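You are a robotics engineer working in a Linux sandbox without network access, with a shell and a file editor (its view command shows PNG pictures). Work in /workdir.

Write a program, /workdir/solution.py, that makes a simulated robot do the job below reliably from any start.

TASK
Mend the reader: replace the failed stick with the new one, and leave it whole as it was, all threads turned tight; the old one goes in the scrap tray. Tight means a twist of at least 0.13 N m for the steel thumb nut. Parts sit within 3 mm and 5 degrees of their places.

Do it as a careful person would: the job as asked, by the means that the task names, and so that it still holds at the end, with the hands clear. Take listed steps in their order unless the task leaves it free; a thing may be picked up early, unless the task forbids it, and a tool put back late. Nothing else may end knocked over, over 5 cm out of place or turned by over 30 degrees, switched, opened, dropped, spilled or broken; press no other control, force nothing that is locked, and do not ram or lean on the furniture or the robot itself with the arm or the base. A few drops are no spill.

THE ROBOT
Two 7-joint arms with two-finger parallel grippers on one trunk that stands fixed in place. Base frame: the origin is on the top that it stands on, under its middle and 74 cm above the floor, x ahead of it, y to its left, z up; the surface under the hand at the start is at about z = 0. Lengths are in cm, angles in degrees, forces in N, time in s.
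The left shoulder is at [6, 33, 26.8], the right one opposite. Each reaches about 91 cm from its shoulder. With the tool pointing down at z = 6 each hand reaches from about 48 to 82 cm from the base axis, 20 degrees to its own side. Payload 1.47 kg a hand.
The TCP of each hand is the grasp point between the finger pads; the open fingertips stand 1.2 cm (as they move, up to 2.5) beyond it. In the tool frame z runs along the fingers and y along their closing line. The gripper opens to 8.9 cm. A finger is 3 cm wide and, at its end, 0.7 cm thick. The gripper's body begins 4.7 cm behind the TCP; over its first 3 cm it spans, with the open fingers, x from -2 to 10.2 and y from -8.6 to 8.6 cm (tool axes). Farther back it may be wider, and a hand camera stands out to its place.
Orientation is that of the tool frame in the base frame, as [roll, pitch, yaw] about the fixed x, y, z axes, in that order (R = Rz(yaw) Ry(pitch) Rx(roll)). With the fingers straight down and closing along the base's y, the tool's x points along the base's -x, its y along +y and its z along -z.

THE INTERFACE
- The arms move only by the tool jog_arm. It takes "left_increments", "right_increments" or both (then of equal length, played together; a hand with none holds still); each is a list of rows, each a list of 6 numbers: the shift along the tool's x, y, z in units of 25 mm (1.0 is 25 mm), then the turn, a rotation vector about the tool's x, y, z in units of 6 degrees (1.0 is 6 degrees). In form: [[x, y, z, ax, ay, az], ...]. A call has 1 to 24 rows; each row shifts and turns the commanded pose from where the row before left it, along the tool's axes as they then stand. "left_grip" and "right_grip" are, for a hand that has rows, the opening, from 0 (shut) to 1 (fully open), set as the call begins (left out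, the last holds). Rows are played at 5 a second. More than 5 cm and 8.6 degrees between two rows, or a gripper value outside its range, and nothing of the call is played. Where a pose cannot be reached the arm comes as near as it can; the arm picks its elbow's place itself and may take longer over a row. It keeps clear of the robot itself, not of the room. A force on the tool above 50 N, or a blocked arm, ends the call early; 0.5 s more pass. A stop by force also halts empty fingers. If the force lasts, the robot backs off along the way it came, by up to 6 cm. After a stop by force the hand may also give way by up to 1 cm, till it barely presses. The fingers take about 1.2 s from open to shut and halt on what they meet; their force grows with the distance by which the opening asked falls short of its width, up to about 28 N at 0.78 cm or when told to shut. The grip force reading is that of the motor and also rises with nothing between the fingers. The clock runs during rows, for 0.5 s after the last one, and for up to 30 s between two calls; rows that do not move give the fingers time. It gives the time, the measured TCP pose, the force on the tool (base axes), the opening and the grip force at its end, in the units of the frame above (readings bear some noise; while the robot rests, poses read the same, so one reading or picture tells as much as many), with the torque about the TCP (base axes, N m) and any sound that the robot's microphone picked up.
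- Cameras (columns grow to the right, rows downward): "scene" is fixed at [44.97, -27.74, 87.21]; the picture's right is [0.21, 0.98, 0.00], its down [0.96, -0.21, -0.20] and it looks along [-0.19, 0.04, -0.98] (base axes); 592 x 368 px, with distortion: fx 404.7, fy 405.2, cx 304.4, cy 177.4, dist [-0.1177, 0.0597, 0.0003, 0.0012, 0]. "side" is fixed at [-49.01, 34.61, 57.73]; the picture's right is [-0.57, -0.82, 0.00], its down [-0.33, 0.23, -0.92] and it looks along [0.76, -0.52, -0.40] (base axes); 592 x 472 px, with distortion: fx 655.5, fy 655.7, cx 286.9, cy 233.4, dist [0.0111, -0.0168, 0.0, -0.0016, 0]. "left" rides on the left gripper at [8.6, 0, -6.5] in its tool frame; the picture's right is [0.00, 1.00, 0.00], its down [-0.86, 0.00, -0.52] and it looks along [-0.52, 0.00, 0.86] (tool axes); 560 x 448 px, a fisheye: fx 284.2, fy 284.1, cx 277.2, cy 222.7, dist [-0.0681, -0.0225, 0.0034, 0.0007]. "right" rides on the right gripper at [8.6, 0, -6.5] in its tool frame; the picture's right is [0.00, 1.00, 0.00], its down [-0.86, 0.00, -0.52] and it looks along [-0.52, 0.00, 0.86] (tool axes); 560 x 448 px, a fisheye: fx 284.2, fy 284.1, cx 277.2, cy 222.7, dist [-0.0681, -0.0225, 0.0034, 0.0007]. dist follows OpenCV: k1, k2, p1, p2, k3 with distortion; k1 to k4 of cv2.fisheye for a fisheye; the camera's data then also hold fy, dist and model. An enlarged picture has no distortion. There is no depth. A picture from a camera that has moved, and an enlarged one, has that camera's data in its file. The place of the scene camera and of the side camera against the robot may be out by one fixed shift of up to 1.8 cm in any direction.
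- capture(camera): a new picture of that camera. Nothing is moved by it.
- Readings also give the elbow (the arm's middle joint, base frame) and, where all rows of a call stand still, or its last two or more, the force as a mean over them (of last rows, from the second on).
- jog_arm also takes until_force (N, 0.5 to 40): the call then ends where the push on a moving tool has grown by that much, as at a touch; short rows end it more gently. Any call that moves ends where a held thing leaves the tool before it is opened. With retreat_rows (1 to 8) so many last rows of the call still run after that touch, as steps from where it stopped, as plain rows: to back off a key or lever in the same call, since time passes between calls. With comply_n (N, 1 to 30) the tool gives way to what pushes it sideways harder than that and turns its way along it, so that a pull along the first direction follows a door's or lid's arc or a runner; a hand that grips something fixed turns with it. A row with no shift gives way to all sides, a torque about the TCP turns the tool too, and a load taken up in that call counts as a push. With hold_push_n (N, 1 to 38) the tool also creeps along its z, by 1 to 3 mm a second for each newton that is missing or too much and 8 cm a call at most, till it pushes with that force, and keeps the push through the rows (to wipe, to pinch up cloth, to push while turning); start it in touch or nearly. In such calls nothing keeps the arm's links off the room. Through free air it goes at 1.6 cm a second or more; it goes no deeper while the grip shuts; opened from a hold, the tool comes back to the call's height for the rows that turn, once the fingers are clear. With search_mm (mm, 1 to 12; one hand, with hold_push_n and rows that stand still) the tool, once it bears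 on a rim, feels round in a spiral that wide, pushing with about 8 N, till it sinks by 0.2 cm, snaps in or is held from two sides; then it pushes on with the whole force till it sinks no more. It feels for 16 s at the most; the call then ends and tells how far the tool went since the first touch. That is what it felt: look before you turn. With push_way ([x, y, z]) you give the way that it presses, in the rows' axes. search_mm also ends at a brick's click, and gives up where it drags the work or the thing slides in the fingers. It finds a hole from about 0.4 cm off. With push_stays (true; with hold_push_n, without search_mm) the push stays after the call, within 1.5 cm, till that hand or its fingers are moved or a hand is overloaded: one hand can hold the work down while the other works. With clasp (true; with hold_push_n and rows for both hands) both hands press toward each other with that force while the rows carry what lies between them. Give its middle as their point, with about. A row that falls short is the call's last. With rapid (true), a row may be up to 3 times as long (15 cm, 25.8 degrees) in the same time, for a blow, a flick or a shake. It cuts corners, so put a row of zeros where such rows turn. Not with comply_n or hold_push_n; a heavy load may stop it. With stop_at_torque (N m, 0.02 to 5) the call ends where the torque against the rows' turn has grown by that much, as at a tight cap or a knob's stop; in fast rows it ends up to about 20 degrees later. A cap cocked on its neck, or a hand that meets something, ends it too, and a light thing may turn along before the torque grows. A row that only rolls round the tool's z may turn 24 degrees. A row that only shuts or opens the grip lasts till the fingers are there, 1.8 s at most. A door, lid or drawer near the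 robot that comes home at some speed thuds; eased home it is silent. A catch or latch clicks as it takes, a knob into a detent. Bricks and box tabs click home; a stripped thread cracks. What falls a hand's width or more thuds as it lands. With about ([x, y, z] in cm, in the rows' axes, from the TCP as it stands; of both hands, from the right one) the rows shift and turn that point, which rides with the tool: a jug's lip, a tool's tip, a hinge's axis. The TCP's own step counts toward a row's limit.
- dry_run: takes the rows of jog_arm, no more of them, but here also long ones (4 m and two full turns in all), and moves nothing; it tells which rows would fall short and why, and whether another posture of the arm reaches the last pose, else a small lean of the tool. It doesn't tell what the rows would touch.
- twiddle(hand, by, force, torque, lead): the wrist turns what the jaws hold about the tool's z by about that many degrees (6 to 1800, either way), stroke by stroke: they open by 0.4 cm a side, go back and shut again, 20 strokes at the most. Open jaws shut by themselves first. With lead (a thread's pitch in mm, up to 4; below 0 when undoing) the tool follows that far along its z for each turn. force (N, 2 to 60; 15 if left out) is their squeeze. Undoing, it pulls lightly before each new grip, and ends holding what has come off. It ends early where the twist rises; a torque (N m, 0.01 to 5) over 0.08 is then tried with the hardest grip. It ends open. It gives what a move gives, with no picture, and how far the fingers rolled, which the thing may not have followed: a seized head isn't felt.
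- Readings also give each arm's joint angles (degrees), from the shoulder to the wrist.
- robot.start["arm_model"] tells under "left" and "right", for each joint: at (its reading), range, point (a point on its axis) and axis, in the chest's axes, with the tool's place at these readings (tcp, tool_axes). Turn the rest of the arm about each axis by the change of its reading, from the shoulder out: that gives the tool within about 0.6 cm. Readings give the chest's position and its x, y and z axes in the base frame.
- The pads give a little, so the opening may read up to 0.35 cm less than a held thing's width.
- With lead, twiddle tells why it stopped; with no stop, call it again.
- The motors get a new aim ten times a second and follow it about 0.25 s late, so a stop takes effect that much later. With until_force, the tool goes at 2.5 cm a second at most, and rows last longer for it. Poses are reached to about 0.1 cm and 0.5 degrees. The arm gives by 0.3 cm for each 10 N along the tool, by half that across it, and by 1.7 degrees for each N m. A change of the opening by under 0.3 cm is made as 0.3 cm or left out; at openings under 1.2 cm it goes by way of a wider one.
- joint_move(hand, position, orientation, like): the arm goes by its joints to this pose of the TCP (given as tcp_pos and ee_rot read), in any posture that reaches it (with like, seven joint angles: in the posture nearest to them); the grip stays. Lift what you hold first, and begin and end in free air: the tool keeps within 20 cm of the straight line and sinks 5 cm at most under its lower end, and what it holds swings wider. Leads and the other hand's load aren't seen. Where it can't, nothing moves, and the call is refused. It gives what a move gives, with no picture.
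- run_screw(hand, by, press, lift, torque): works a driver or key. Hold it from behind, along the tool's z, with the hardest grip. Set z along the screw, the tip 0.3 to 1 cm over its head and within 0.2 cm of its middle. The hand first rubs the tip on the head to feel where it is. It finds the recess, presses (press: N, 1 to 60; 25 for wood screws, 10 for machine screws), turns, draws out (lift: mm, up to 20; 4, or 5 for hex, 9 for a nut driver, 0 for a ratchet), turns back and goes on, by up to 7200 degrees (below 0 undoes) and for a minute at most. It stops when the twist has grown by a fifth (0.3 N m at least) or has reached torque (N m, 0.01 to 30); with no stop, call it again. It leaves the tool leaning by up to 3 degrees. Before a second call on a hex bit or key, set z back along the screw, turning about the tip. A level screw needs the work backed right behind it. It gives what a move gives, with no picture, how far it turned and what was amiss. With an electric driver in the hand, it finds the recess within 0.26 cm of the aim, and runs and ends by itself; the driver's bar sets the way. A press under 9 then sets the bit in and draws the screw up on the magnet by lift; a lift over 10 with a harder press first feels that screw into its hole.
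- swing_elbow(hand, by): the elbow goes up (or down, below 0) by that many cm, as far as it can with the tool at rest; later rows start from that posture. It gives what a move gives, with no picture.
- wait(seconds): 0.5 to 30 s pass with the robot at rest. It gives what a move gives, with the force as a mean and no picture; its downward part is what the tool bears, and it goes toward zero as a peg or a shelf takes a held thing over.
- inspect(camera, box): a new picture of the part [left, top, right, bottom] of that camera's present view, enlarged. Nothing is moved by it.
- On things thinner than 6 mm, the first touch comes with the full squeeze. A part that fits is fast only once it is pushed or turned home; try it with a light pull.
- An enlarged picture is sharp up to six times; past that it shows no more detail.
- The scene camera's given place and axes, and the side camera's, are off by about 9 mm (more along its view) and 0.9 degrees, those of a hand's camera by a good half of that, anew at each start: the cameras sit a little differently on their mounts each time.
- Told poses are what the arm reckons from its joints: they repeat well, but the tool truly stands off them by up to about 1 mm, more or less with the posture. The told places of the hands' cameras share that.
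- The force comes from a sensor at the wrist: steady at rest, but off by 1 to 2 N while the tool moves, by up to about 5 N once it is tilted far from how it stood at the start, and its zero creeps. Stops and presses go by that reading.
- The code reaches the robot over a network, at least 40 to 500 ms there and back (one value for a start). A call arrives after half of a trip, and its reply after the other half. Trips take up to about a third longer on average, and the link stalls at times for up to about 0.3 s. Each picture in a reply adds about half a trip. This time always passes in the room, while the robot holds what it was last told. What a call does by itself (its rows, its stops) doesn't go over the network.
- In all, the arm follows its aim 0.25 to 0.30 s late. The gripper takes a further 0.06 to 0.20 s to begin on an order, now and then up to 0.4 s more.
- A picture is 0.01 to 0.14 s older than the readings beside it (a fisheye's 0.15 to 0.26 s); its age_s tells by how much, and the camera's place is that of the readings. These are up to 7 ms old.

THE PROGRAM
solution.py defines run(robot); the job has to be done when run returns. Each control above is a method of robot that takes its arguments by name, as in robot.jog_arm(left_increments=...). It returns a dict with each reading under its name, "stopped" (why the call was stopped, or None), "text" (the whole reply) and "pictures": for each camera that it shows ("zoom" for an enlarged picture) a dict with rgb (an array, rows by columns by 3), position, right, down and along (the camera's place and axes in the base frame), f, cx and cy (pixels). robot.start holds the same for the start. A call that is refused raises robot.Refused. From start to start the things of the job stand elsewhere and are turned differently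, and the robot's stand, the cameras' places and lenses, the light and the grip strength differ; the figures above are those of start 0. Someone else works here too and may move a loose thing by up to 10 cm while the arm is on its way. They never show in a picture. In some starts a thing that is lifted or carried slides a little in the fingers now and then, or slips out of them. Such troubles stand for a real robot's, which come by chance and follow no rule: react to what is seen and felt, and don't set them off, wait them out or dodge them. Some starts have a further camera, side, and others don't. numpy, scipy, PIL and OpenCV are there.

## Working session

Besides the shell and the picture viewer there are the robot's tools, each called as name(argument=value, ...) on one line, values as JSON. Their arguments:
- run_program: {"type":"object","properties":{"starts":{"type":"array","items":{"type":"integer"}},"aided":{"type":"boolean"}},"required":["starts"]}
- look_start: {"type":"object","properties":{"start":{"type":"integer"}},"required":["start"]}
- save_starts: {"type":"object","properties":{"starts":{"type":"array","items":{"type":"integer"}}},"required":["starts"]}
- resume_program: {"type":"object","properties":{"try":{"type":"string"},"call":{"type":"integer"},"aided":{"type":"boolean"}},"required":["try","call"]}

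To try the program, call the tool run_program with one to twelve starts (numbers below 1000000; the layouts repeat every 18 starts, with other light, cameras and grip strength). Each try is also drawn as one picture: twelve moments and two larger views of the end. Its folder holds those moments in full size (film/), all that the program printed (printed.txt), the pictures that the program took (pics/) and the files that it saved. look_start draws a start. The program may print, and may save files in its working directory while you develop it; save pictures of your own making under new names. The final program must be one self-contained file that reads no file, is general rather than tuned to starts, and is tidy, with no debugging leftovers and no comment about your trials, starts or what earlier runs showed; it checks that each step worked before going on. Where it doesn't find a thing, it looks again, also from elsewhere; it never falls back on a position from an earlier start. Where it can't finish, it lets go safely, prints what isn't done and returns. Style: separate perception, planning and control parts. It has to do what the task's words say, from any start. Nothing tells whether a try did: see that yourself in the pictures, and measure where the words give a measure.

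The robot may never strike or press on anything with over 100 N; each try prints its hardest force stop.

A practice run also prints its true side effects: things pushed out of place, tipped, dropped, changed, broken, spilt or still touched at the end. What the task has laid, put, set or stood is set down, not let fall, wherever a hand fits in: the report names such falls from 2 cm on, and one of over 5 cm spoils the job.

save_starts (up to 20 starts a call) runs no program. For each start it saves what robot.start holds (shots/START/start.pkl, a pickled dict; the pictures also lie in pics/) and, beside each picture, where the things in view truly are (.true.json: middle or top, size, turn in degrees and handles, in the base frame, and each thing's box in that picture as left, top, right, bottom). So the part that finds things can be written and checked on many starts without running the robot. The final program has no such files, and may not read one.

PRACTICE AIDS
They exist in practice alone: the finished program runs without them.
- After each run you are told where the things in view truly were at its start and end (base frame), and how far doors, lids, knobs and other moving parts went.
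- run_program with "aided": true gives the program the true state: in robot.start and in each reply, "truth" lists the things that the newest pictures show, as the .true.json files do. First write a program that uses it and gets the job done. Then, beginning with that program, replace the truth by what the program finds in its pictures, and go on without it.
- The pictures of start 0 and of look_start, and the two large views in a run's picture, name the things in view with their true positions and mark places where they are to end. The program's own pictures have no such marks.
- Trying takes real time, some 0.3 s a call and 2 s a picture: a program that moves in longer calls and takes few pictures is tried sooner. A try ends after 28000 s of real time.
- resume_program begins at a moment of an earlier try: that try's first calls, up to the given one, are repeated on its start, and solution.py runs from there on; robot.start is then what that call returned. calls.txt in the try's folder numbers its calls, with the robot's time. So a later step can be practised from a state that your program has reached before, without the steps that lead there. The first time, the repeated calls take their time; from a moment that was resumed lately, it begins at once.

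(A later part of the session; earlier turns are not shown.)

```bash
cd /workdir && cat src/46_handler.py
```

```text
class Handler(Scout):
    """Takes parts, carries them and sets them down."""

    HOVER = 4.5     # how far over its work a hand stops to look
    TRIES = ((0, 0), (0.1, 0), (-0.1, 0), (0, 0.1), (0, -0.1))

    def __init__(self, robot):
        super().__init__(robot)
        self.parking = Parking(self.arms, self.world, self.floor)

    def goals(self, places, grasp):
        """The tool poses that put a part, held like this, in each place, and their costs."""
        return np.array([self.world.at(place) @ grasp for place in places]), np.array([p.cost for p in places])

    def reach_for(self, name, places=(), swing=0.0, place_swing=0.0):
        """Brings an open hand over a part and measures it; gives the arm and the grasp.

        places: where the part may have to go next.
        """
        world = self.world
        for _ in range(5):
            free_yaw = not SHAPES[name].repeat and world.root(name) != "reader"
            options = [(turn(z=yaw), *grasp) for yaw in range(0, 360, 30 if free_yaw else 360)
                       for grasp in grasps_of(name)]
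            hand, index = self.planner.choose_visit(
                [world.pose(name) @ spin @ grasp for spin, grasp, _ in options], swing=swing,
                goals=(lambda k: self.goals(places, options[k][1])) if places else None, goal_swing=place_swing,
                extra=np.array([cost for _, _, cost in options]))
            spin, grasp, _ = options[index]
            world.put(name, world.offset(name) @ spin, world.parent(name))
            arm, tool = self.use(hand), world.pose(name) @ grasp
            arm.grip(GRASPS[name].opening)
            self.travel(arm, raised(tool, self.HOVER), tool, swing)
            if self.locate(arm, name, world.pose(name) if world.root(name) == "reader" else None):
                return arm, grasp
        raise Failure(f"the {name} does not stay where it is seen")

    def come_down(self, arm, tool, way=UP):
        """Brings the fingers round a part, from that side; tells whether they got there freely."""
        above = shift(*2.4 * way) @ tool
        if arm.feel(above, 6, 0.5):
            return False
        arm.settle(above)
        arm.zero_force()
        return not arm.feel(tool, 5, 0.4) and arm.is_at(tool, 0.25) or arm.is_at(tool, 0.12)

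    def close_on(self, arm, grasp):
        """Shuts the fingers hard; tells whether they hold something of the grasp's width."""
        arm.grip(grasp.width - 1)
        return abs(arm.opening - grasp.width) < 0.25

    def attach(self, arm, name, tool):
        """Notes that the fingers shut on the part at this tool pose, which centred and squared it."""
        held = inverse(tool) @ self.world.pose(name)
        square = turn(y=np.degrees(np.arctan2(held[0, 2], held[2, 2]))) @ turn(z=0 if held[1, 1] > 0 else 180)
        self.world.put(name, shift(held[0, 3], 0, held[2, 3]) @ square, arm.name)

    def release(self, arm, place):
        name = arm.load
        self.world.put(name, place.offset, place.parent)
        arm.grip(GRASPS[name].opening)
        arm.rise(self.HOVER)

    def take(self, name, places, place_swing=0.0):
        """Picks a part up; gives the arm that has it."""
        world = self.world
        for _ in range(4):
            arm, grasp = self.reach_for(name, places, place_swing=place_swing)
            parent, offset = world.parent(name), world.offset(name)
            if self.come_down(arm, world.pose(name) @ grasp) and self.close_on(arm, GRASPS[name]):
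                tool = arm.pose
                self.attach(arm, name, tool)
                arm.feel(raised(tool, 2.2), 9, 0.25)
                if arm.push[2] > -4:    # more would be the reader, caught on the part
                    return arm
                arm.feel(tool, 8, 0.3)
                world.put(name, offset, parent)
            arm.grip(GRASPS[name].opening)
            arm.rise(self.HOVER)
        raise Failure(f"the {name} could not be picked up")

    def carry_to(self, arm, places, swing=0.0):
        """Carries the load over one of its places, measures both and gives that place."""
        world, name = self.world, arm.load
        long_part = SHAPES[name].radius > 6
        for _ in range(5):
            tools, costs = self.goals(places, inverse(world.offset(name)))
            index = self.planner.choose_goal(arm.name, tools, costs, swing)
            place, hover = places[index], raised(tools[index], 3.0)
            if place.parent and long_part:      # it would hide its place
                sides = np.array([hover @ shift(y=aside) for aside in (-7, 7)])
                hover = sides[self.planner.choose_goal(arm.name, sides)]
                hover = lifted(hover, self.planner.clear_height(arm.name, hover[None]))
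            self.travel(arm, hover, tools[index], swing)
            focus = world.at(place) if place.parent == "reader" and not long_part else None
            if place.parent is None or self.locate(arm, place.parent, focus):
                self.check_load(arm)
                return place
        raise Failure(f"the place for the {name} does not stay where it is seen")

    def check_load(self, arm):
        """Measures how the load sits in the fingers, in which it may have slid."""
        for spans in ((0.4, 0, 0.3, 0, 5, 0), (1.2, 0, 0.8, 0, 16, 0)):
            if self.refit(arm, arm.load, spans):
                return

    def tool_for(self, arm, pose):
        return pose @ inverse(self.world.offset(arm.load))

    def height_over(self, arm, pose):
        return (inverse(pose) @ self.world.pose(arm.load))[2, 3]

    def set_down(self, arm, pose):
        """Lowers the load until it stands at this pose; tells whether it does."""
        tool = self.tool_for(arm, pose)
        arm.settle(raised(tool, self.height_over(arm, pose)))
        if not arm.feel(raised(tool, 0.5), 5, 0.4):
            arm.feel(raised(tool, -0.4), 3.5, 0.1)
        return self.height_over(arm, pose) < 0.35

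    def thread_on(self, arm, pose, depth):
        """Starts the load on studs or in a hole that it meets so far above this pose."""
        for x, y in self.TRIES:
            tool = self.tool_for(arm, pose @ shift(x, y))
            arm.move(raised(tool, self.height_over(arm, pose)), raised(tool, depth + 0.35), pace=1.5)
            arm.settle(raised(tool, depth + 0.35))
            arm.zero_force()
            arm.feel(raised(tool, depth - 0.45), 4.5, 0.09)
            if self.height_over(arm, pose) < depth - 0.25:
                return True
            arm.rise(0.5)
        return False

    def slide_on(self, arm, pose, depth):
        """Starts the load like that and lowers it all the way; tells whether it is down."""
        if not self.thread_on(arm, pose, depth):
            return False
        arm.feel(raised(arm.aim, -self.height_over(arm, pose) - 0.1), 7, 0.12)
        return self.height_over(arm, pose) < 0.18

    def transfer(self, name, places, lower, swing=0.0, arm=None):
        """Takes a part, unless an arm has it already, and puts it in one of its places.

        places: gives those places.  lower: brings an arm's load down to a pose and tells whether it went.
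        """
        for _ in range(5):
            try:
                choices = places()
                arm = arm or self.take(name, choices, swing)
                place = self.carry_to(arm, choices, swing)
                if lower(arm, self.world.at(place)):
                    self.release(arm, place)
                    if self.confirm(arm, name):
                        return arm
                    arm = None
                else:
                    arm.rise(2.5)
                    if place.parent is None:
                        self.floor.block(carry(place.offset, SHAPES[name].corners()))
            except Dropped as drop:
                print(f"{drop}; looking for it")
                self.after_drop(name)
                arm = None
        raise Failure(f"the {name} does not go into its place")

    def confirm(self, arm, name):
        """Looks whether a part that was let go sits in its place."""
        world = self.world
        if world.parent(name) is None:
            self.locate(arm, name)
            return True
        meant = world.offset(name)
        self.locate(arm, name, world.pose(name) if world.root(name) == "reader" else None)
        seen = self.refit(arm, name, (0.5, 0.5, 0, 0, 0, 3 * bool(SHAPES[name].repeat)))
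        print("CONFIRM", name, seen, between(meant, world.offset(name)).round(2))
        if not SHAPES[name].repeat or name in ("hood", "heat sink"):
            world.put(name, meant, world.parent(name))
        return True

    def after_drop(self, name):
        arm = next(arm for arm in self.arms.values() if not arm.at_rest)
        arm.grip(GRASPS[name].opening)
        self.find(arm, name)

    def park(self, name, arm=None):
        """Moves a part to the bare table."""
        self.transfer(name, lambda: self.parking.places(name), self.set_down, arm=arm)
```

```bash
cd /workdir && cat src/50_job.py
```

```text
# ======================================================================================
# The job
# ======================================================================================

class Job(Handler):
    SWING = 23.5        # how far the jaws may roll to each side beside the hood
    TIGHT = 0.2         # N m; the task asks for 0.13 at least

    def __init__(self, robot):
        super().__init__(robot)
        self.seats = dict(SEATS)

    def steps(self):
        first, second = NUTS
        return [("find the reader, the new stick and the tray", self.survey),
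                ("undo the first nut", lambda: self.unscrew(first)),
                ("put the first nut aside", lambda: self.park(first)),
                ("undo the second nut", lambda: self.unscrew(second)),
                ("put the second nut aside", lambda: self.park(second)),
                ("take the hood off", lambda: self.park("hood")),
                ("take the heat sink off", lambda: self.park("heat sink")),
                ("look into the reader", self.look_inside),
                ("pull the plug", self.pull_plug),
                ("draw the old stick from its socket", self.unseat_stick),
                ("put the old stick in the tray", self.scrap_stick),
                ("lay the new stick in", self.lay_stick),
                ("push the new stick home", self.seat_stick),
                ("push the plug in", self.fit_plug),
                ("put the heat sink on", lambda: self.fit_cover("heat sink")),
                ("put the hood on", lambda: self.fit_cover("hood")),
                ("put the first nut on", lambda: self.fit_nut(first)),
                ("tighten the first nut", lambda: self.tighten(first)),
                ("put the second nut on", lambda: self.fit_nut(second)),
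                ("tighten the second nut", lambda: self.tighten(second)),
                ("check the work", self.check)]

    def seat(self, name):
        return self.world.pose("reader") @ self.seats[name]

    # ---- finding things

    def survey(self):
        world = self.world
        for name in SEATS:
            if name != "new stick":
                world.put(name, SEATS[name], "reader")
        self.discover("reader")
        self.map_table()
        for hand in HANDS[::-1]:
            self.calibrate(self.use(hand))
        self.rest(self.arms[HANDS[0]])
        self.align_overhead()
        self.discover("tray")
        self.discover("new stick")
        self.floor.forget()
        self.map_table()

    def look_over(self, name):
        """Looks at a thing from straight above; gives the arm that did."""
        for _ in range(4):
            pose = self.world.pose(name)
            tools = [flat(*place_of(pose)[:2], 12, yaw_of(pose)) @ pointing_down(roll) for roll in range(0, 360, 45)]
            hand, index = self.planner.choose_visit(tools)
            arm = self.use(hand)
            self.travel(arm, tools[index])
            if self.locate(arm, name):
                return arm
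        raise Failure(f"the {name} does not stay where it is seen")

    def look_inside(self):
        """Only the open reader shows at which end its socket is."""
        before = self.world.pose("reader")
        self.look_over("reader")
        if apart(before, self.world.pose("reader"))[1] > 90:
            for name in ("heat sink", "hood", *NUTS):
                self.seats[name] = turn(z=180) @ self.seats[name]

    # ---- nuts

    def grab_nut(self, nut, way):
        """Puts open jaws round a nut, rolled back for a stroke; gives the arm and that pose."""
        for _ in range(3):
            arm, grasp = self.reach_for(nut, swing=self.SWING)
            start = self.seat(nut) @ grasp @ turn(z=-way * self.SWING)
            if self.come_down(arm, start):
                return arm, start
            arm.rise(self.HOVER)
        raise Failure(f"the fingers can't get round the {nut}")

    def stroke(self, arm, way, rows=2, squeeze=0.4, **options):
        """Shuts the jaws and rolls them through one stroke; way 1 tightens and -1 undoes."""
        roll = [0, 0, 0, 0, 0, way * 2 * self.SWING / rows]
        stopped = arm.jog([STILL] + [roll] * rows, NUT_GRASP.width - squeeze, **options)
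        if abs(arm.opening - NUT_GRASP.width) > 0.3:
            raise Failure("the nut is not between the fingers")
        return stopped

    def swing_back(self, arm, start):
        roll = np.clip(between(arm.aim, start)[5] / 2, -24, 24)
        arm.jog([STILL] + [[0, 0, 0, 0, 0, roll]] * 2, NUT_GRASP.width + 0.6)

    def unscrew(self, nut):
        arm, start = self.grab_nut(nut, -1)
        for count in range(1, 80):
            self.stroke(arm, -1)
            if count >= 42 and count % 3 == 0 and self.comes_free(arm):
                arm.grip(NUT_GRASP.opening)
                arm.rise(self.HOVER)
                self.world.put(nut, raised(self.seats[nut], THREAD_LENGTH), "reader")
                return
            self.swing_back(arm, start)
        raise Failure(f"the {nut} does not come off its thread")

    @staticmethod
    def comes_free(arm):
        """Pulls lightly at what the jaws hold, and lets it down again."""
        rest, lift = arm.force, arm.step_along(UP, 0.13)
        arm.jog([lift, lift, STILL, STILL])
        pull = rest[2] - arm.force[2]
        arm.jog([-lift, -lift])
        return pull < 1.6

    def fit_nut(self, nut):
        place = Place("reader", raised(self.seats[nut], THREAD_LENGTH))
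        self.transfer(nut, lambda: [place], functools.partial(self.slide_on, depth=STUD_TOP - place.offset[2, 3]),
                      self.SWING)

    def tighten(self, nut):
        arm, start = self.grab_nut(nut, 1)
        rest = arm.torque
        for count in range(70):
            if count < 28:
                stopped = self.stroke(arm, 1, stop_at_torque=self.TIGHT)
            else:
                stopped = self.stroke(arm, 1, rows=12, squeeze=0.9, stop_at_torque=self.TIGHT)
            print("TIGHTEN", count, stopped, arm.torque - rest, between(start, arm.pose).round(2))
            if stopped:
                arm.call("wait", seconds=0.6)
                print("AT REST", arm.torque - rest, between(start, arm.pose).round(2))
                break
            self.swing_back(arm, start)
        arm.grip(NUT_GRASP.opening)
        arm.rise(self.HOVER)
        self.world.put(nut, self.seats[nut], "reader")

    # ---- covers

    def fit_cover(self, name):
        place = Place("reader", self.seats[name])
        self.transfer(name, lambda: [place], functools.partial(self.slide_on, depth=STUD_TOP - place.offset[2, 3]))

    # ---- work with two hands

    def take_places(self, holds, works):
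        """Brings one hand near a hold on the reader and the other near its work on it.

        Gives the holding arm, its tool pose, the working arm and its pose in the reader's frame.
        """
        world = self.world
        for _ in range(4):
            hand, *chosen = self.planner.choose_pair(*[[(world.pose("reader") @ pose, *rest) for pose, *rest in options]
                                                       for options in (holds, works)])
            holder, worker = self.use(hand), self.arms[other_hand(hand)]
            hold, work = holds[chosen[0]], works[chosen[1]]
            if self.stand_by(holder, *hold[:2]):
                tool = world.pose("reader") @ hold[0]
                if self.stand_by(worker, *work[:2]):
                    return holder, tool, worker, work[0]
            self.stand_back(holder, worker)
        raise Failure("the reader does not stay where it is seen")

    def stand_by(self, arm, pose, opening):
        tool = self.world.pose("reader") @ pose
        arm.grip(opening)
        self.travel(arm, tool @ shift(z=-5.5), tool)
        return self.locate(arm, "reader")

    def stand_back(self, holder, worker):
        """Draws the free hands back along their fingers, and sends the holding one away."""
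        for arm in (worker, holder):
            if not arm.at_rest and not arm.load:
                arm.move(arm.pose @ shift(z=-8), pace=1.5)
        self.rest(holder)

    def join_in(self, worker, work, grasp):
        """Grips with the second hand once the first has its hold; tells whether that went well."""
        if not self.locate(worker, "reader", self.world.pose("reader") @ work):
            return False
        tool = self.world.pose("reader") @ work
        return self.come_down(worker, tool, -tool[:3, 2]) and self.close_on(worker, grasp)

    def press_down(self, arm, tool, force):
        """Leans shut fingers on the stick, a little toward its socket, so that it stays in there."""
        above = raised(tool, 0.7)
        if arm.feel(above, 6, 0.5):
            return False
        arm.zero_force()
        arm.feel(raised(tool, -0.4), 4, 0.15)
        return arm.is_at(tool, 0.4) and arm.bear(force * UP - 3 * self.world.pose("reader")[:3, 0])

    def pull_plug(self):
        grasp = GRASPS["plug"]
        works = [(SEATS["plug"] @ turn(z=yaw) @ pose, grasp.opening, cost + abs(yaw) / 40)
                 for yaw in (0, -25, 25) for pose, cost in grasps_of("plug")]
        for force in (25, 32, 36):
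            holder, hold, worker, work = self.take_places(stick_presses(), works)
            if self.press_down(holder, hold, force) and self.join_in(worker, work, grasp):
                tool = worker.pose
                if worker.urge(UP, 0.6 * force + 5, 1.2):
                    worker.feel(raised(tool, 1.6), 8, 0.2)
                if worker.push[2] > -3.5 and abs(worker.opening - grasp.width) < 0.25:
                    self.attach(worker, "plug", tool)
                else:
                    worker.bear()
            holder.bear()
            if not worker.load:
                worker.grip(grasp.opening)
            self.stand_back(holder, worker)
            if worker.load:
                return self.park_plug(worker)
        raise Failure("the plug does not come out")

    def park_plug(self, arm):
        """The plug can't stand on its pin, so it is stood in the bore of a nut."""
        places = [Place(nut, flat(0, 0, NUT_HEIGHT, yaw)) for nut in NUTS for yaw in range(0, 360, 45)]
        self.transfer("plug", lambda: places, functools.partial(self.slide_on, depth=PIN_LENGTH), arm=arm)

    def fit_plug(self):
        places = [Place("reader", SEATS["plug"] @ turn(z=yaw), abs(yaw) / 40) for yaw in (0, -20, 20)]
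        self.transfer("plug", lambda: places, self.push_plug)

    def push_plug(self, arm, pose):
        if not self.thread_on(arm, pose, 0.7):
            return False
        clicked = arm.urge(-UP, 30, self.height_over(arm, pose) + 0.3)
        print("PLUG", clicked, arm.heard, arm.push, self.height_over(arm, pose))
        arm.bear()
        return True

    def slide_stick(self, name, way, travel):
        """Pushes (way 1) or pulls (-1) the stick in the bay while the other hand holds the reader."""
        works = [(self.world.offset(name) @ shift(-0.1) @ pose, STICK_GRASP.opening, cost)
                 for pose, cost in grasps_of(name)]
        holder, hold, worker, work = self.take_places(post_holds(), works)
        if (self.come_down(holder, hold, -hold[:3, 2]) and self.close_on(holder, POST_GRASP)
                and self.join_in(worker, work, STICK_GRASP)):
            along = way * self.world.pose("reader")[:3, 0]
            if way > 0:
                worker.jog([worker.step_along(UP, -0.08)])
            clicked = worker.urge(along, 32, travel)
            print("SLIDE", clicked, worker.heard, worker.push)
            worker.bear()
        worker.grip(STICK_GRASP.opening)
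        holder.grip(POST_GRASP.opening)
        self.stand_back(holder, worker)
        self.measure_stick(worker, name)

    def measure_stick(self, arm, name):
        """How far the stick lies behind its seat."""
        seat = self.seats[name]
        self.world.put(name, seat @ shift(-STICK_TRAVEL / 2), "reader")
        self.locate(arm, "reader")
        if not self.refit(arm, name, (0.7, 0, 0.2, 0, 2, 0)):
            raise Failure(f"the {name} is not in the bay")
        self.locate(arm, "reader")
        print("STICK", between(seat, self.world.offset(name)).round(2))

    def stick_gap(self, name):
        return self.seats[name][0, 3] - self.world.offset(name)[0, 3]

    def unseat_stick(self):
        self.measure_stick(self.look_over("reader"), "old stick")
        for _ in range(3):
            if self.stick_gap("old stick") > STICK_TRAVEL - 0.1:
                return
            self.slide_stick("old stick", -1, STICK_TRAVEL - self.stick_gap("old stick"))
        if self.stick_gap("old stick") < STICK_TRAVEL - 0.15:
            raise Failure("the old stick does not leave its socket")

    def seat_stick(self):
        for _ in range(3):
            self.slide_stick("new stick", 1, self.stick_gap("new stick") + 0.6)
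            if self.stick_gap("new stick") < 0.12:
                self.world.put("new stick", self.seats["new stick"], "reader")
                return
        raise Failure("the new stick does not go home")

    # ---- sticks

    def scrap_stick(self):
        places = [Place("tray", flat(x, 0, TRAY_FLOOR, yaw) @ shift(0.28), abs(x) / 2)
                  for x in (0, -1.2, 1.2) for yaw in (0, 180)]
        self.transfer("old stick", lambda: places, self.set_down)

    def lay_stick(self):
        place = Place("reader", SEATS["new stick"] @ shift(-STICK_TRAVEL - 0.04))
        self.transfer("new stick", lambda: [place], functools.partial(self.slide_on, depth=0.5))

    # ---- the end

    def check(self):
        arm = self.look_over("reader")
        for arm in self.arms.values():
            self.rest(arm)

    def let_go(self):
        """Sets down what is still held and takes the hands away."""
        for arm in self.arms.values():
            try:
                if arm.load:
                    self.park(arm.load, arm)
                if not arm.at_rest:
                    arm.grip(arm.opening + 1.2)
                    arm.glide([arm.pose @ shift(z=-8)], 1.0)
            except Failure as trouble:
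                print(f"The {arm.name} hand could not be cleared: {trouble}.")


def run(robot):
    job = Job(robot)
    steps = job.steps()
    for index, (label, step) in enumerate(steps):
        try:
            step()
        except Failure as trouble:
            print(f"Could not {label}: {trouble}.")
            job.let_go()
            print("Not done: " + "; ".join(label for label, _ in steps[index:]) + ".")
            return
    print("The reader is mended.")
```

```bash
cd /workdir && cat src/20_vision.py src/25_search.py
```

```text
# ======================================================================================
# Perception
# ======================================================================================

def camera_pose(picture):
    pose = np.eye(4)
    axes = np.column_stack([picture["right"], picture["down"], picture["along"]])
    pose[:3, :3] = Rotation.from_matrix(axes).as_matrix()
    pose[:3, 3] = picture["position"]
    return pose


class View:
    """A picture, the camera that took it and the bodies that may stand in its way."""

    def __init__(self, picture, pose, screens=(), tool=None):
        self.lens = {key: value for key, value in picture.items() if key != "rgb"}
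        self.rgb = np.ascontiguousarray(picture["rgb"])
        self.pose, self.screens, self.tool = pose, list(screens), tool
        self.size = np.array(self.rgb.shape[1::-1])
        self.smooth = cv2.GaussianBlur(self.rgb.astype(np.float32), (0, 0), 1.0)

    @property
    def eye(self):
        return self.pose[:3, 3]

    def project(self, points):
        return project(self.lens, self.pose, points)

    def scale(self, point):
        """Pixels for each cm at this point."""
        return self.lens["f"] / np.linalg.norm(point - self.eye)

    def sees(self, points, solids=(), border=3):
        pixels = self.project(points)
        seen = ((pixels > border) & (pixels < self.size - 1 - border)).all(1)
        seen &= unit(points - self.eye) @ self.pose[:3, 2] > 0.45
        for solid in itertools.chain(solids, self.screens):
            seen[seen] = ~solid.hides(points[seen], self.eye)
        return seen

    def colours(self, pixels):
        """The smoothed colours at an array of pixels of shape (rows, columns, 2)."""
        return cv2.remap(self.smooth, pixels.astype(np.float32), None, cv2.INTER_LINEAR,
                         borderMode=cv2.BORDER_REPLICATE)


def project(lens, pose, points):
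    local = (points - pose[:3, 3]) @ pose[:3, :3]
    xy = local[..., :2] / np.maximum(local[..., 2:], 1e-3)
    model, k = lens.get("model"), lens.get("dist")
    if model == "fisheye":
        radius = np.maximum(np.linalg.norm(xy, axis=-1, keepdims=True), 1e-9)
        angle = np.arctan(radius)
        xy = xy / radius * angle * np.polyval([k[3], k[2], k[1], k[0], 1], angle ** 2)
    elif k is not None:
        x, y = xy[..., 0], xy[..., 1]
        square = np.minimum(x * x + y * y, 4.0)
        gain = np.polyval([k[4], k[1], k[0], 1], square)
        xy = np.stack([x * gain + 2 * k[2] * x * y + k[3] * (square + 2 * x * x),
                       y * gain + k[2] * (square + 2 * y * y) + 2 * k[3] * x * y], -1)
    return xy * [lens["f"], lens.get("fy", lens["f"])] + [lens["cx"], lens["cy"]]


class Camera:
    """Takes whole or enlarged pictures with one of the robot's cameras."""

    def __init__(self, robot, name):
        picture = robot.start["pictures"][name]
        self.robot, self.name = robot, name
        self.first = View(picture, camera_pose(picture))

    def view(self, pose, screens, points=None, tool=None):
        """A view from this pose, enlarged to the points if there are any."""
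        if points is None:
            return View(self.robot.capture(camera=self.name)["pictures"][self.name], pose, screens, tool)
        size = self.first.size
        pixels = np.clip(project(self.first.lens, pose, points), 0, size)
        low, high = pixels.min(0), pixels.max(0)
        half = np.minimum(max((high - low)[0] / 2, (high - low)[1] / 1.6, 45) * np.array([1, 0.8]), size / 2 - 1)
        middle = np.clip((low + high) / 2, half, size - half)
        box = [int(value) for value in (*(middle - half), *(middle + half))]
        return View(self.robot.inspect(camera=self.name, box=box)["pictures"]["zoom"], pose, screens, tool)


class Outline:
    """The edge points of a shape that one view shows, and the picture's contrast across them."""

    PITCH = 0.5     # pixels between the samples across an edge

    def __init__(self, view, shape, pose, reach, others=()):
        points, tangents, weights = shape.edges_for(carry(inverse(pose), view.eye))
        world = carry(pose, points)
        solids = [solid.moved(pose) for solid in shape.solids] + list(others)
        seen = view.sees(world, solids)
        self.view, self.points, self.weights = view, points[seen], weights[seen]
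        self.share = weights[seen].sum() / weights.sum()
        self.pixels = view.project(world[seen])
        along = unit(view.project(world[seen] + 0.01 * tangents[seen] @ pose[:3, :3].T) - self.pixels)
        self.normals = np.c_[-along[:, 1], along[:, 0]]
        self.half = int(np.ceil((reach + 3) / self.PITCH))
        self.offsets = np.arange(-self.half, self.half + 1) * self.PITCH
        self.contrast = np.zeros((len(self.points), len(self.offsets)), np.float32)
        if len(self.points):
            across = self.pixels[:, None] + self.offsets[None, :, None] * self.normals[:, None]
            colours = np.mean([view.colours(across + step * along[:, None]) for step in (-2, 0, 2)], 0)
            slope = np.gradient(colours, self.PITCH, axis=1)
            self.contrast = np.linalg.norm(slope, axis=2) / np.sqrt(3)

    def offsets_at(self, pose, camera=None):
        """How far each point lies across its edge, in pixels, for another pose or camera."""
        camera = self.view.pose if camera is None else camera
        pixels = project(self.view.lens, camera, carry(pose, self.points))
        return ((pixels - self.pixels) * self.normals).sum(1)

    def rates(self, pose):
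        """The change of those offsets with each of the pose's six steps."""
        here = self.offsets_at(pose)
        return np.column_stack([(self.offsets_at(nudge(pose, 0.01 * axis)) - here) / 0.01
                                for axis in np.eye(6)])

    def ridges(self, width):
        """Near 1 on an edge of the picture, falling off within that many pixels."""
        strength = self.contrast / (self.contrast + 3.0) * self.peaks()
        span = int(2 * width / self.PITCH) + 1
        spread = np.zeros_like(strength)
        padded = np.pad(strength, ((0, 0), (span, span)))
        for k in range(-span, span + 1):
            fade = np.exp(-0.5 * (k * self.PITCH / width) ** 2)
            spread = np.maximum(spread, fade * padded[:, span + k:span + k + strength.shape[1]])
        return spread

    def peaks(self):
        c = self.contrast
        found = np.zeros(c.shape, bool)
        found[:, 1:-1] = (c[:, 1:-1] >= c[:, :-2]) & (c[:, 1:-1] > c[:, 2:]) & (c[:, 1:-1] > 1.2)
        return found

    def nearest_edges(self, offsets, width):
        """For each point the offset of the likeliest edge near it, and that edge's strength."""
        c, rows = self.contrast, np.arange(len(self.contrast))
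        merit = np.sqrt(c) * self.peaks() * np.exp(-0.5 * ((self.offsets - offsets[:, None]) / width) ** 2)
        best = np.clip(merit.argmax(1), 1, c.shape[1] - 2)
        before, peak, after = c[rows, best - 1], c[rows, best], c[rows, best + 1]
        fine = 0.5 * (before - after) / np.minimum(before - 2 * peak + after, -1e-6)
        strength = np.where(merit[rows, best] > 0.02, peak / (peak + 3.0), 0)
        return self.offsets[best] + np.clip(fine, -1, 1) * self.PITCH, strength


class Fit:
    """A shape's pose, the share of its edges that was in view and the share of those found."""

    def __init__(self, pose, seen=0.0, found=0.0):
        self.pose, self.seen, self.found = pose, seen, found


def best_on_grid(outlines, pose, spans, count):
    """The pose within the spans of its six steps that puts the most points on edges."""
    axes = [np.linspace(-span, span, count) if span else [0.0] for span in spans]
    steps = np.array(list(itertools.product(*axes)), np.float32)
    score = np.zeros(len(steps))
    for outline in outlines:
        rates = outline.rates(pose).astype(np.float32)
        cell = np.sqrt(((rates * np.array(spans) / (count - 1)) ** 2).sum(1).mean())
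        ridges = outline.ridges(max(cell, 1.0)) * outline.weights[:, None]
        index = np.rint(rates @ steps.T / outline.PITCH).astype(np.int32) + outline.half
        score += np.take_along_axis(ridges, np.clip(index, 0, 2 * outline.half), 1).sum(0)
    return nudge(pose, steps[score.argmax()])


def robust_weights(misses, strength, width):
    return strength / (1 + (misses / (0.5 * width)) ** 2) ** 2


def fit_shape(views, shape, guess, spans, slack=(0, 0, 0, 0, 0, 0), others=()):
    """Finds a shape near a guess.

    spans: how far to search along the guess's six steps (four of them at most).
    slack: how far the remaining steps are likely to be off.
    """
    def outlines_at(pose, lengths):
        reach = np.hypot(np.linalg.norm(lengths[:3]), np.radians(max(lengths[3:])) * shape.radius)
        made = [Outline(view, shape, pose, 5 + 1.3 * reach * view.scale(place_of(pose)), others)
                for view in views]
        return [outline for outline in made if len(outline.points) >= 8]

    pose, spans = guess, np.array(spans, float)
    count = 17 if np.count_nonzero(spans) <= 3 else 11
    for lengths in (spans, spans / 3, spans / 9):
        outlines = outlines_at(pose, lengths)
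        if not outlines:
            return Fit(guess)
        pose = best_on_grid(outlines, pose, lengths, count)
    outlines = outlines_at(pose, np.zeros(6))
    if not outlines:
        return Fit(guess)
    prior = 1 / np.maximum(np.maximum(spans, slack), 1e-5) ** 2
    for width in (3.0, 2.5, 2.0, 1.5, 1.5, 1.2):
        normal, pull = np.diag(prior), -prior * between(guess, pose)
        for outline in outlines:
            offsets, rates = outline.offsets_at(pose), outline.rates(pose)
            edges, strength = outline.nearest_edges(offsets, width)
            weights = 0.3 * outline.weights * robust_weights(edges - offsets, strength, width)
            normal = normal + rates.T @ (rates * weights[:, None])
            pull = pull + rates.T @ (weights * (edges - offsets))
        pose = nudge(pose, np.linalg.solve(normal, pull))
    found = total = 0.0
    for outline in outlines:
        offsets = outline.offsets_at(pose)
        tolerance = max(1.0, 0.03 * outline.view.scale(place_of(pose)))
        edges, strength = outline.nearest_edges(offsets, tolerance)
        found += outline.weights[(np.abs(edges - offsets) < tolerance) & (strength > 0.35)].sum()
        total += outline.weights.sum()
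    return Fit(pose, max(outline.share for outline in outlines), found / total)


def fit_mount(views, shape, poses, mount):
    """A hand camera's pose on its tool, from views of one shape at rest.

    poses: the shape's pose as each view alone gives it with the mount as it stands.
    """
    matches = []
    for view, pose in zip(views, poses):
        outline = Outline(view, shape, pose, 4)
        edges, strength = outline.nearest_edges(np.zeros(len(outline.points)), 1.5)
        matches.append((outline, edges, outline.weights * robust_weights(edges, strength, 1.5)))
    start = flat(*np.mean([place_of(pose)[:2] for pose in poses], 0), 0, yaw_of(poses[0]))

    def unpack(x):
        return nudge(mount, x[:6]), nudge(start, [x[6], x[7], 0, *x[8:]])

    def misses(x):
        camera, pose = unpack(x)
        return np.concatenate([np.sqrt(weights) * (outline.offsets_at(pose, outline.view.tool @ camera) - edges)
                               for outline, edges, weights in matches])

    x = np.zeros(11)
    for _ in range(5):
        here = misses(x)
        rates = np.column_stack([(misses(x + 0.01 * axis) - here) / 0.01 for axis in np.eye(11)])
        x = x - np.linalg.solve(rates.T @ rates + np.eye(11), rates.T @ here + x)
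    return (*unpack(x), np.sqrt(np.mean(misses(x) ** 2)))


def ramp(values, low, high):
    return np.clip((values - low) / (high - low), 0, 1)


def likeness(colours, name):
    """How well an array of RGB values, rows by columns by 3, has the named colour."""
    hue, saturation, value = cv2.split(cv2.cvtColor(colours.astype(np.float32) / 255, cv2.COLOR_RGB2HSV))
    if name == "dark":
        return ramp(value, 0.5, 0.35) * ramp(saturation * value, 0.2, 0.12)
    if name == "grey":
        return ramp(saturation, 0.35, 0.2) * ramp(value, 0.1, 0.2)
    middle, spread, least = {"blue": (220, 18, 0.42), "red": (358, 14, 0.3),
                             "green": (140, 28, 0.22), "yellow": (48, 12, 0.3)}[name]
    return ramp(np.abs(wrap(hue - middle)), spread + 8, spread) * ramp(saturation, least - 0.08, least + 0.08)


def colour_match(view, shape, pose, others=()):
    """How well the shape's spots that are in view have their colours, from 0 to 1."""
    solids = [solid.moved(pose) for solid in shape.solids] + list(others)
    scores = []
    for colour, spots in shape.spots.items():
        points = carry(pose, spots + [0, 0, 0.02])
        points = points[view.sees(points, solids)]
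        if len(points):
            scores.append(likeness(view.colours(view.project(points)[None]), colour)[0])
    return np.concatenate(scores).mean() if scores else 0.4


class Grid:
    """A lattice of places on a level plane; rows run along y and columns along x."""

    def __init__(self, low, high, step):
        self.low, self.step = np.array(low[:2], float), step
        self.xs, self.ys = (np.arange(low[k], high[k], step) for k in (0, 1))
        self.shape = len(self.ys), len(self.xs)

    def points(self, z=0.0):
        x, y = np.meshgrid(self.xs, self.ys)
        return np.dstack([x, y, np.full(x.shape, z)])

    def cells(self, points):
        return (points[..., :2] - self.low) / self.step

    def read(self, values, points):
        cells = np.rint(self.cells(points)).astype(int)
        return values[np.clip(cells[..., 1], 0, self.shape[0] - 1), np.clip(cells[..., 0], 0, self.shape[1] - 1)]

    def fill(self, values, points, value):
        """Sets the cells under the points' convex hull."""
        hull = cv2.convexHull(np.rint(16 * self.cells(points)).astype(np.int32))
        cv2.fillConvexPoly(values, hull, float(value), shift=4)

    def disc(self, radius):
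        size = 2 * int(round(radius / self.step)) + 1
        return cv2.getStructuringElement(cv2.MORPH_ELLIPSE, (size, size))

    def grown(self, values, radius):
        return cv2.dilate(values.astype(np.float32), self.disc(radius))

    def closed(self, mask, radius):
        return cv2.morphologyEx(mask.astype(np.uint8), cv2.MORPH_CLOSE, self.disc(radius),
                                borderType=cv2.BORDER_REPLICATE) > 0

    def picture(self, view, z):
        """The view's colours on the plane at this height, and where the view shows that plane."""
        points = self.points(z)
        seen = view.sees(points.reshape(-1, 3)).reshape(self.shape)
        return view.colours(view.project(points)), seen


def search(view, shape, z, middle, reach, count=3):
    """The likeliest poses of a shape that lies level at height z, anywhere within reach."""
    step = 0.1 if shape.radius < 2 else 0.2 if shape.radius < 6 else 0.3
    margin = int(shape.radius / step) + 3
    half = reach + margin * step
    grid = Grid(np.array(middle[:2]) - half, np.array(middle[:2]) + half, step)
    colours, seen = grid.picture(view, z + shape.face)
    dx, dy = (cv2.Sobel(colours, cv2.CV_32F, *order, scale=1 / 8) for order in ((1, 0), (0, 1)))
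    energy = (dx * dx + dy * dy).mean(2) + 1e-6
    gain = seen / energy * np.sqrt(energy) / (np.sqrt(energy) + 4)
    doubled = [cv2.GaussianBlur((gain * part.mean(2)).astype(np.float32), (0, 0), 0.8)
               for part in (dx * dx - dy * dy, 2 * dx * dy)]
    tints = {name: (likeness(colours, name) * seen).astype(np.float32) for name in shape.spots}

    def on_face(points):
        return np.abs(points[:, 2] - shape.face) < 0.7

    edges = np.flatnonzero(on_face(shape.points))
    edges = edges[np.linspace(0, len(edges) - 1, min(len(edges), 70)).astype(int)]
    spots = [(name, spot) for name, points in shape.spots.items() for spot in points[on_face(points)]]
    rows, columns = grid.shape[0] - 2 * margin, grid.shape[1] - 2 * margin

    def window(values, point):
        column, row = np.rint(point[:2] / step).astype(int) + margin
        return values[row:row + rows, column:column + columns]

    best, best_yaw = np.full((rows, columns), -9.0), np.zeros((rows, columns))
    for yaw in np.arange(0, max(shape.repeat, 1), 4 if shape.radius > 6 else 8):
        rotation = turn(z=yaw)
        score = np.zeros((rows, columns), np.float32)
        for point, tangent in zip(carry(rotation, shape.points[edges]), carry(rotation, shape.tangents[edges])):
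            angle = 2 * np.arctan2(tangent[0], -tangent[1])
            score += window(doubled[0], point) * np.float32(np.cos(angle) / len(edges))
            score += window(doubled[1], point) * np.float32(np.sin(angle) / len(edges))
        for name, spot in spots:
            score += window(tints[name], carry(rotation, spot)) * np.float32(0.6 / len(spots))
        best_yaw[score > best] = yaw
        best = np.maximum(best, score)
    poses = []
    for _ in range(count):
        row, column = np.unravel_index(best.argmax(), best.shape)
        poses.append(flat(grid.xs[column + margin], grid.ys[row + margin], z, best_yaw[row, column]))
        cv2.circle(best, (int(column), int(row)), int(2 / step), -9.0, -1)
    return poses


def identify(view, shape, guess, others=(), slack=(0, 0, 0, 0, 0, 0)):
    """Fits a shape at a rough pose, either way round, and rates it from 0 to 1."""
    spans = (0.8, 0.8, 0, 0, 0, 5 if shape.repeat else 0)
    starts = [guess]
    if shape.repeat == 360:
        middle = (shape.points[:, 0].min() + shape.points[:, 0].max()) / 2
        starts += [guess @ turn(z=180), guess @ shift(2 * middle) @ turn(z=180)][:2 if abs(middle) > 0.2 else 1]
    rated = []
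    for start in starts:
        fit = fit_shape([view], shape, start, spans, slack, others)
        colour = colour_match(view, shape, fit.pose, others)
        rated.append((fit.found * ramp(colour, 0.1, 0.7) * min(1, fit.seen / 0.2), fit))
    return max(rated, key=lambda pair: pair[0])


def around(pose, x, y, top):
    """The corners of a box that stands about a pose."""
    return carry(pose, list(itertools.product((-x, x), (-y, y), (0, top))))


def frame_of(shape, pose, margin):
    """Points that frame a shape with a margin."""
    corners = shape.corners()
    return around(pose, *np.abs(corners[:, :2]).max(0) + margin, corners[:, 2].max())
```

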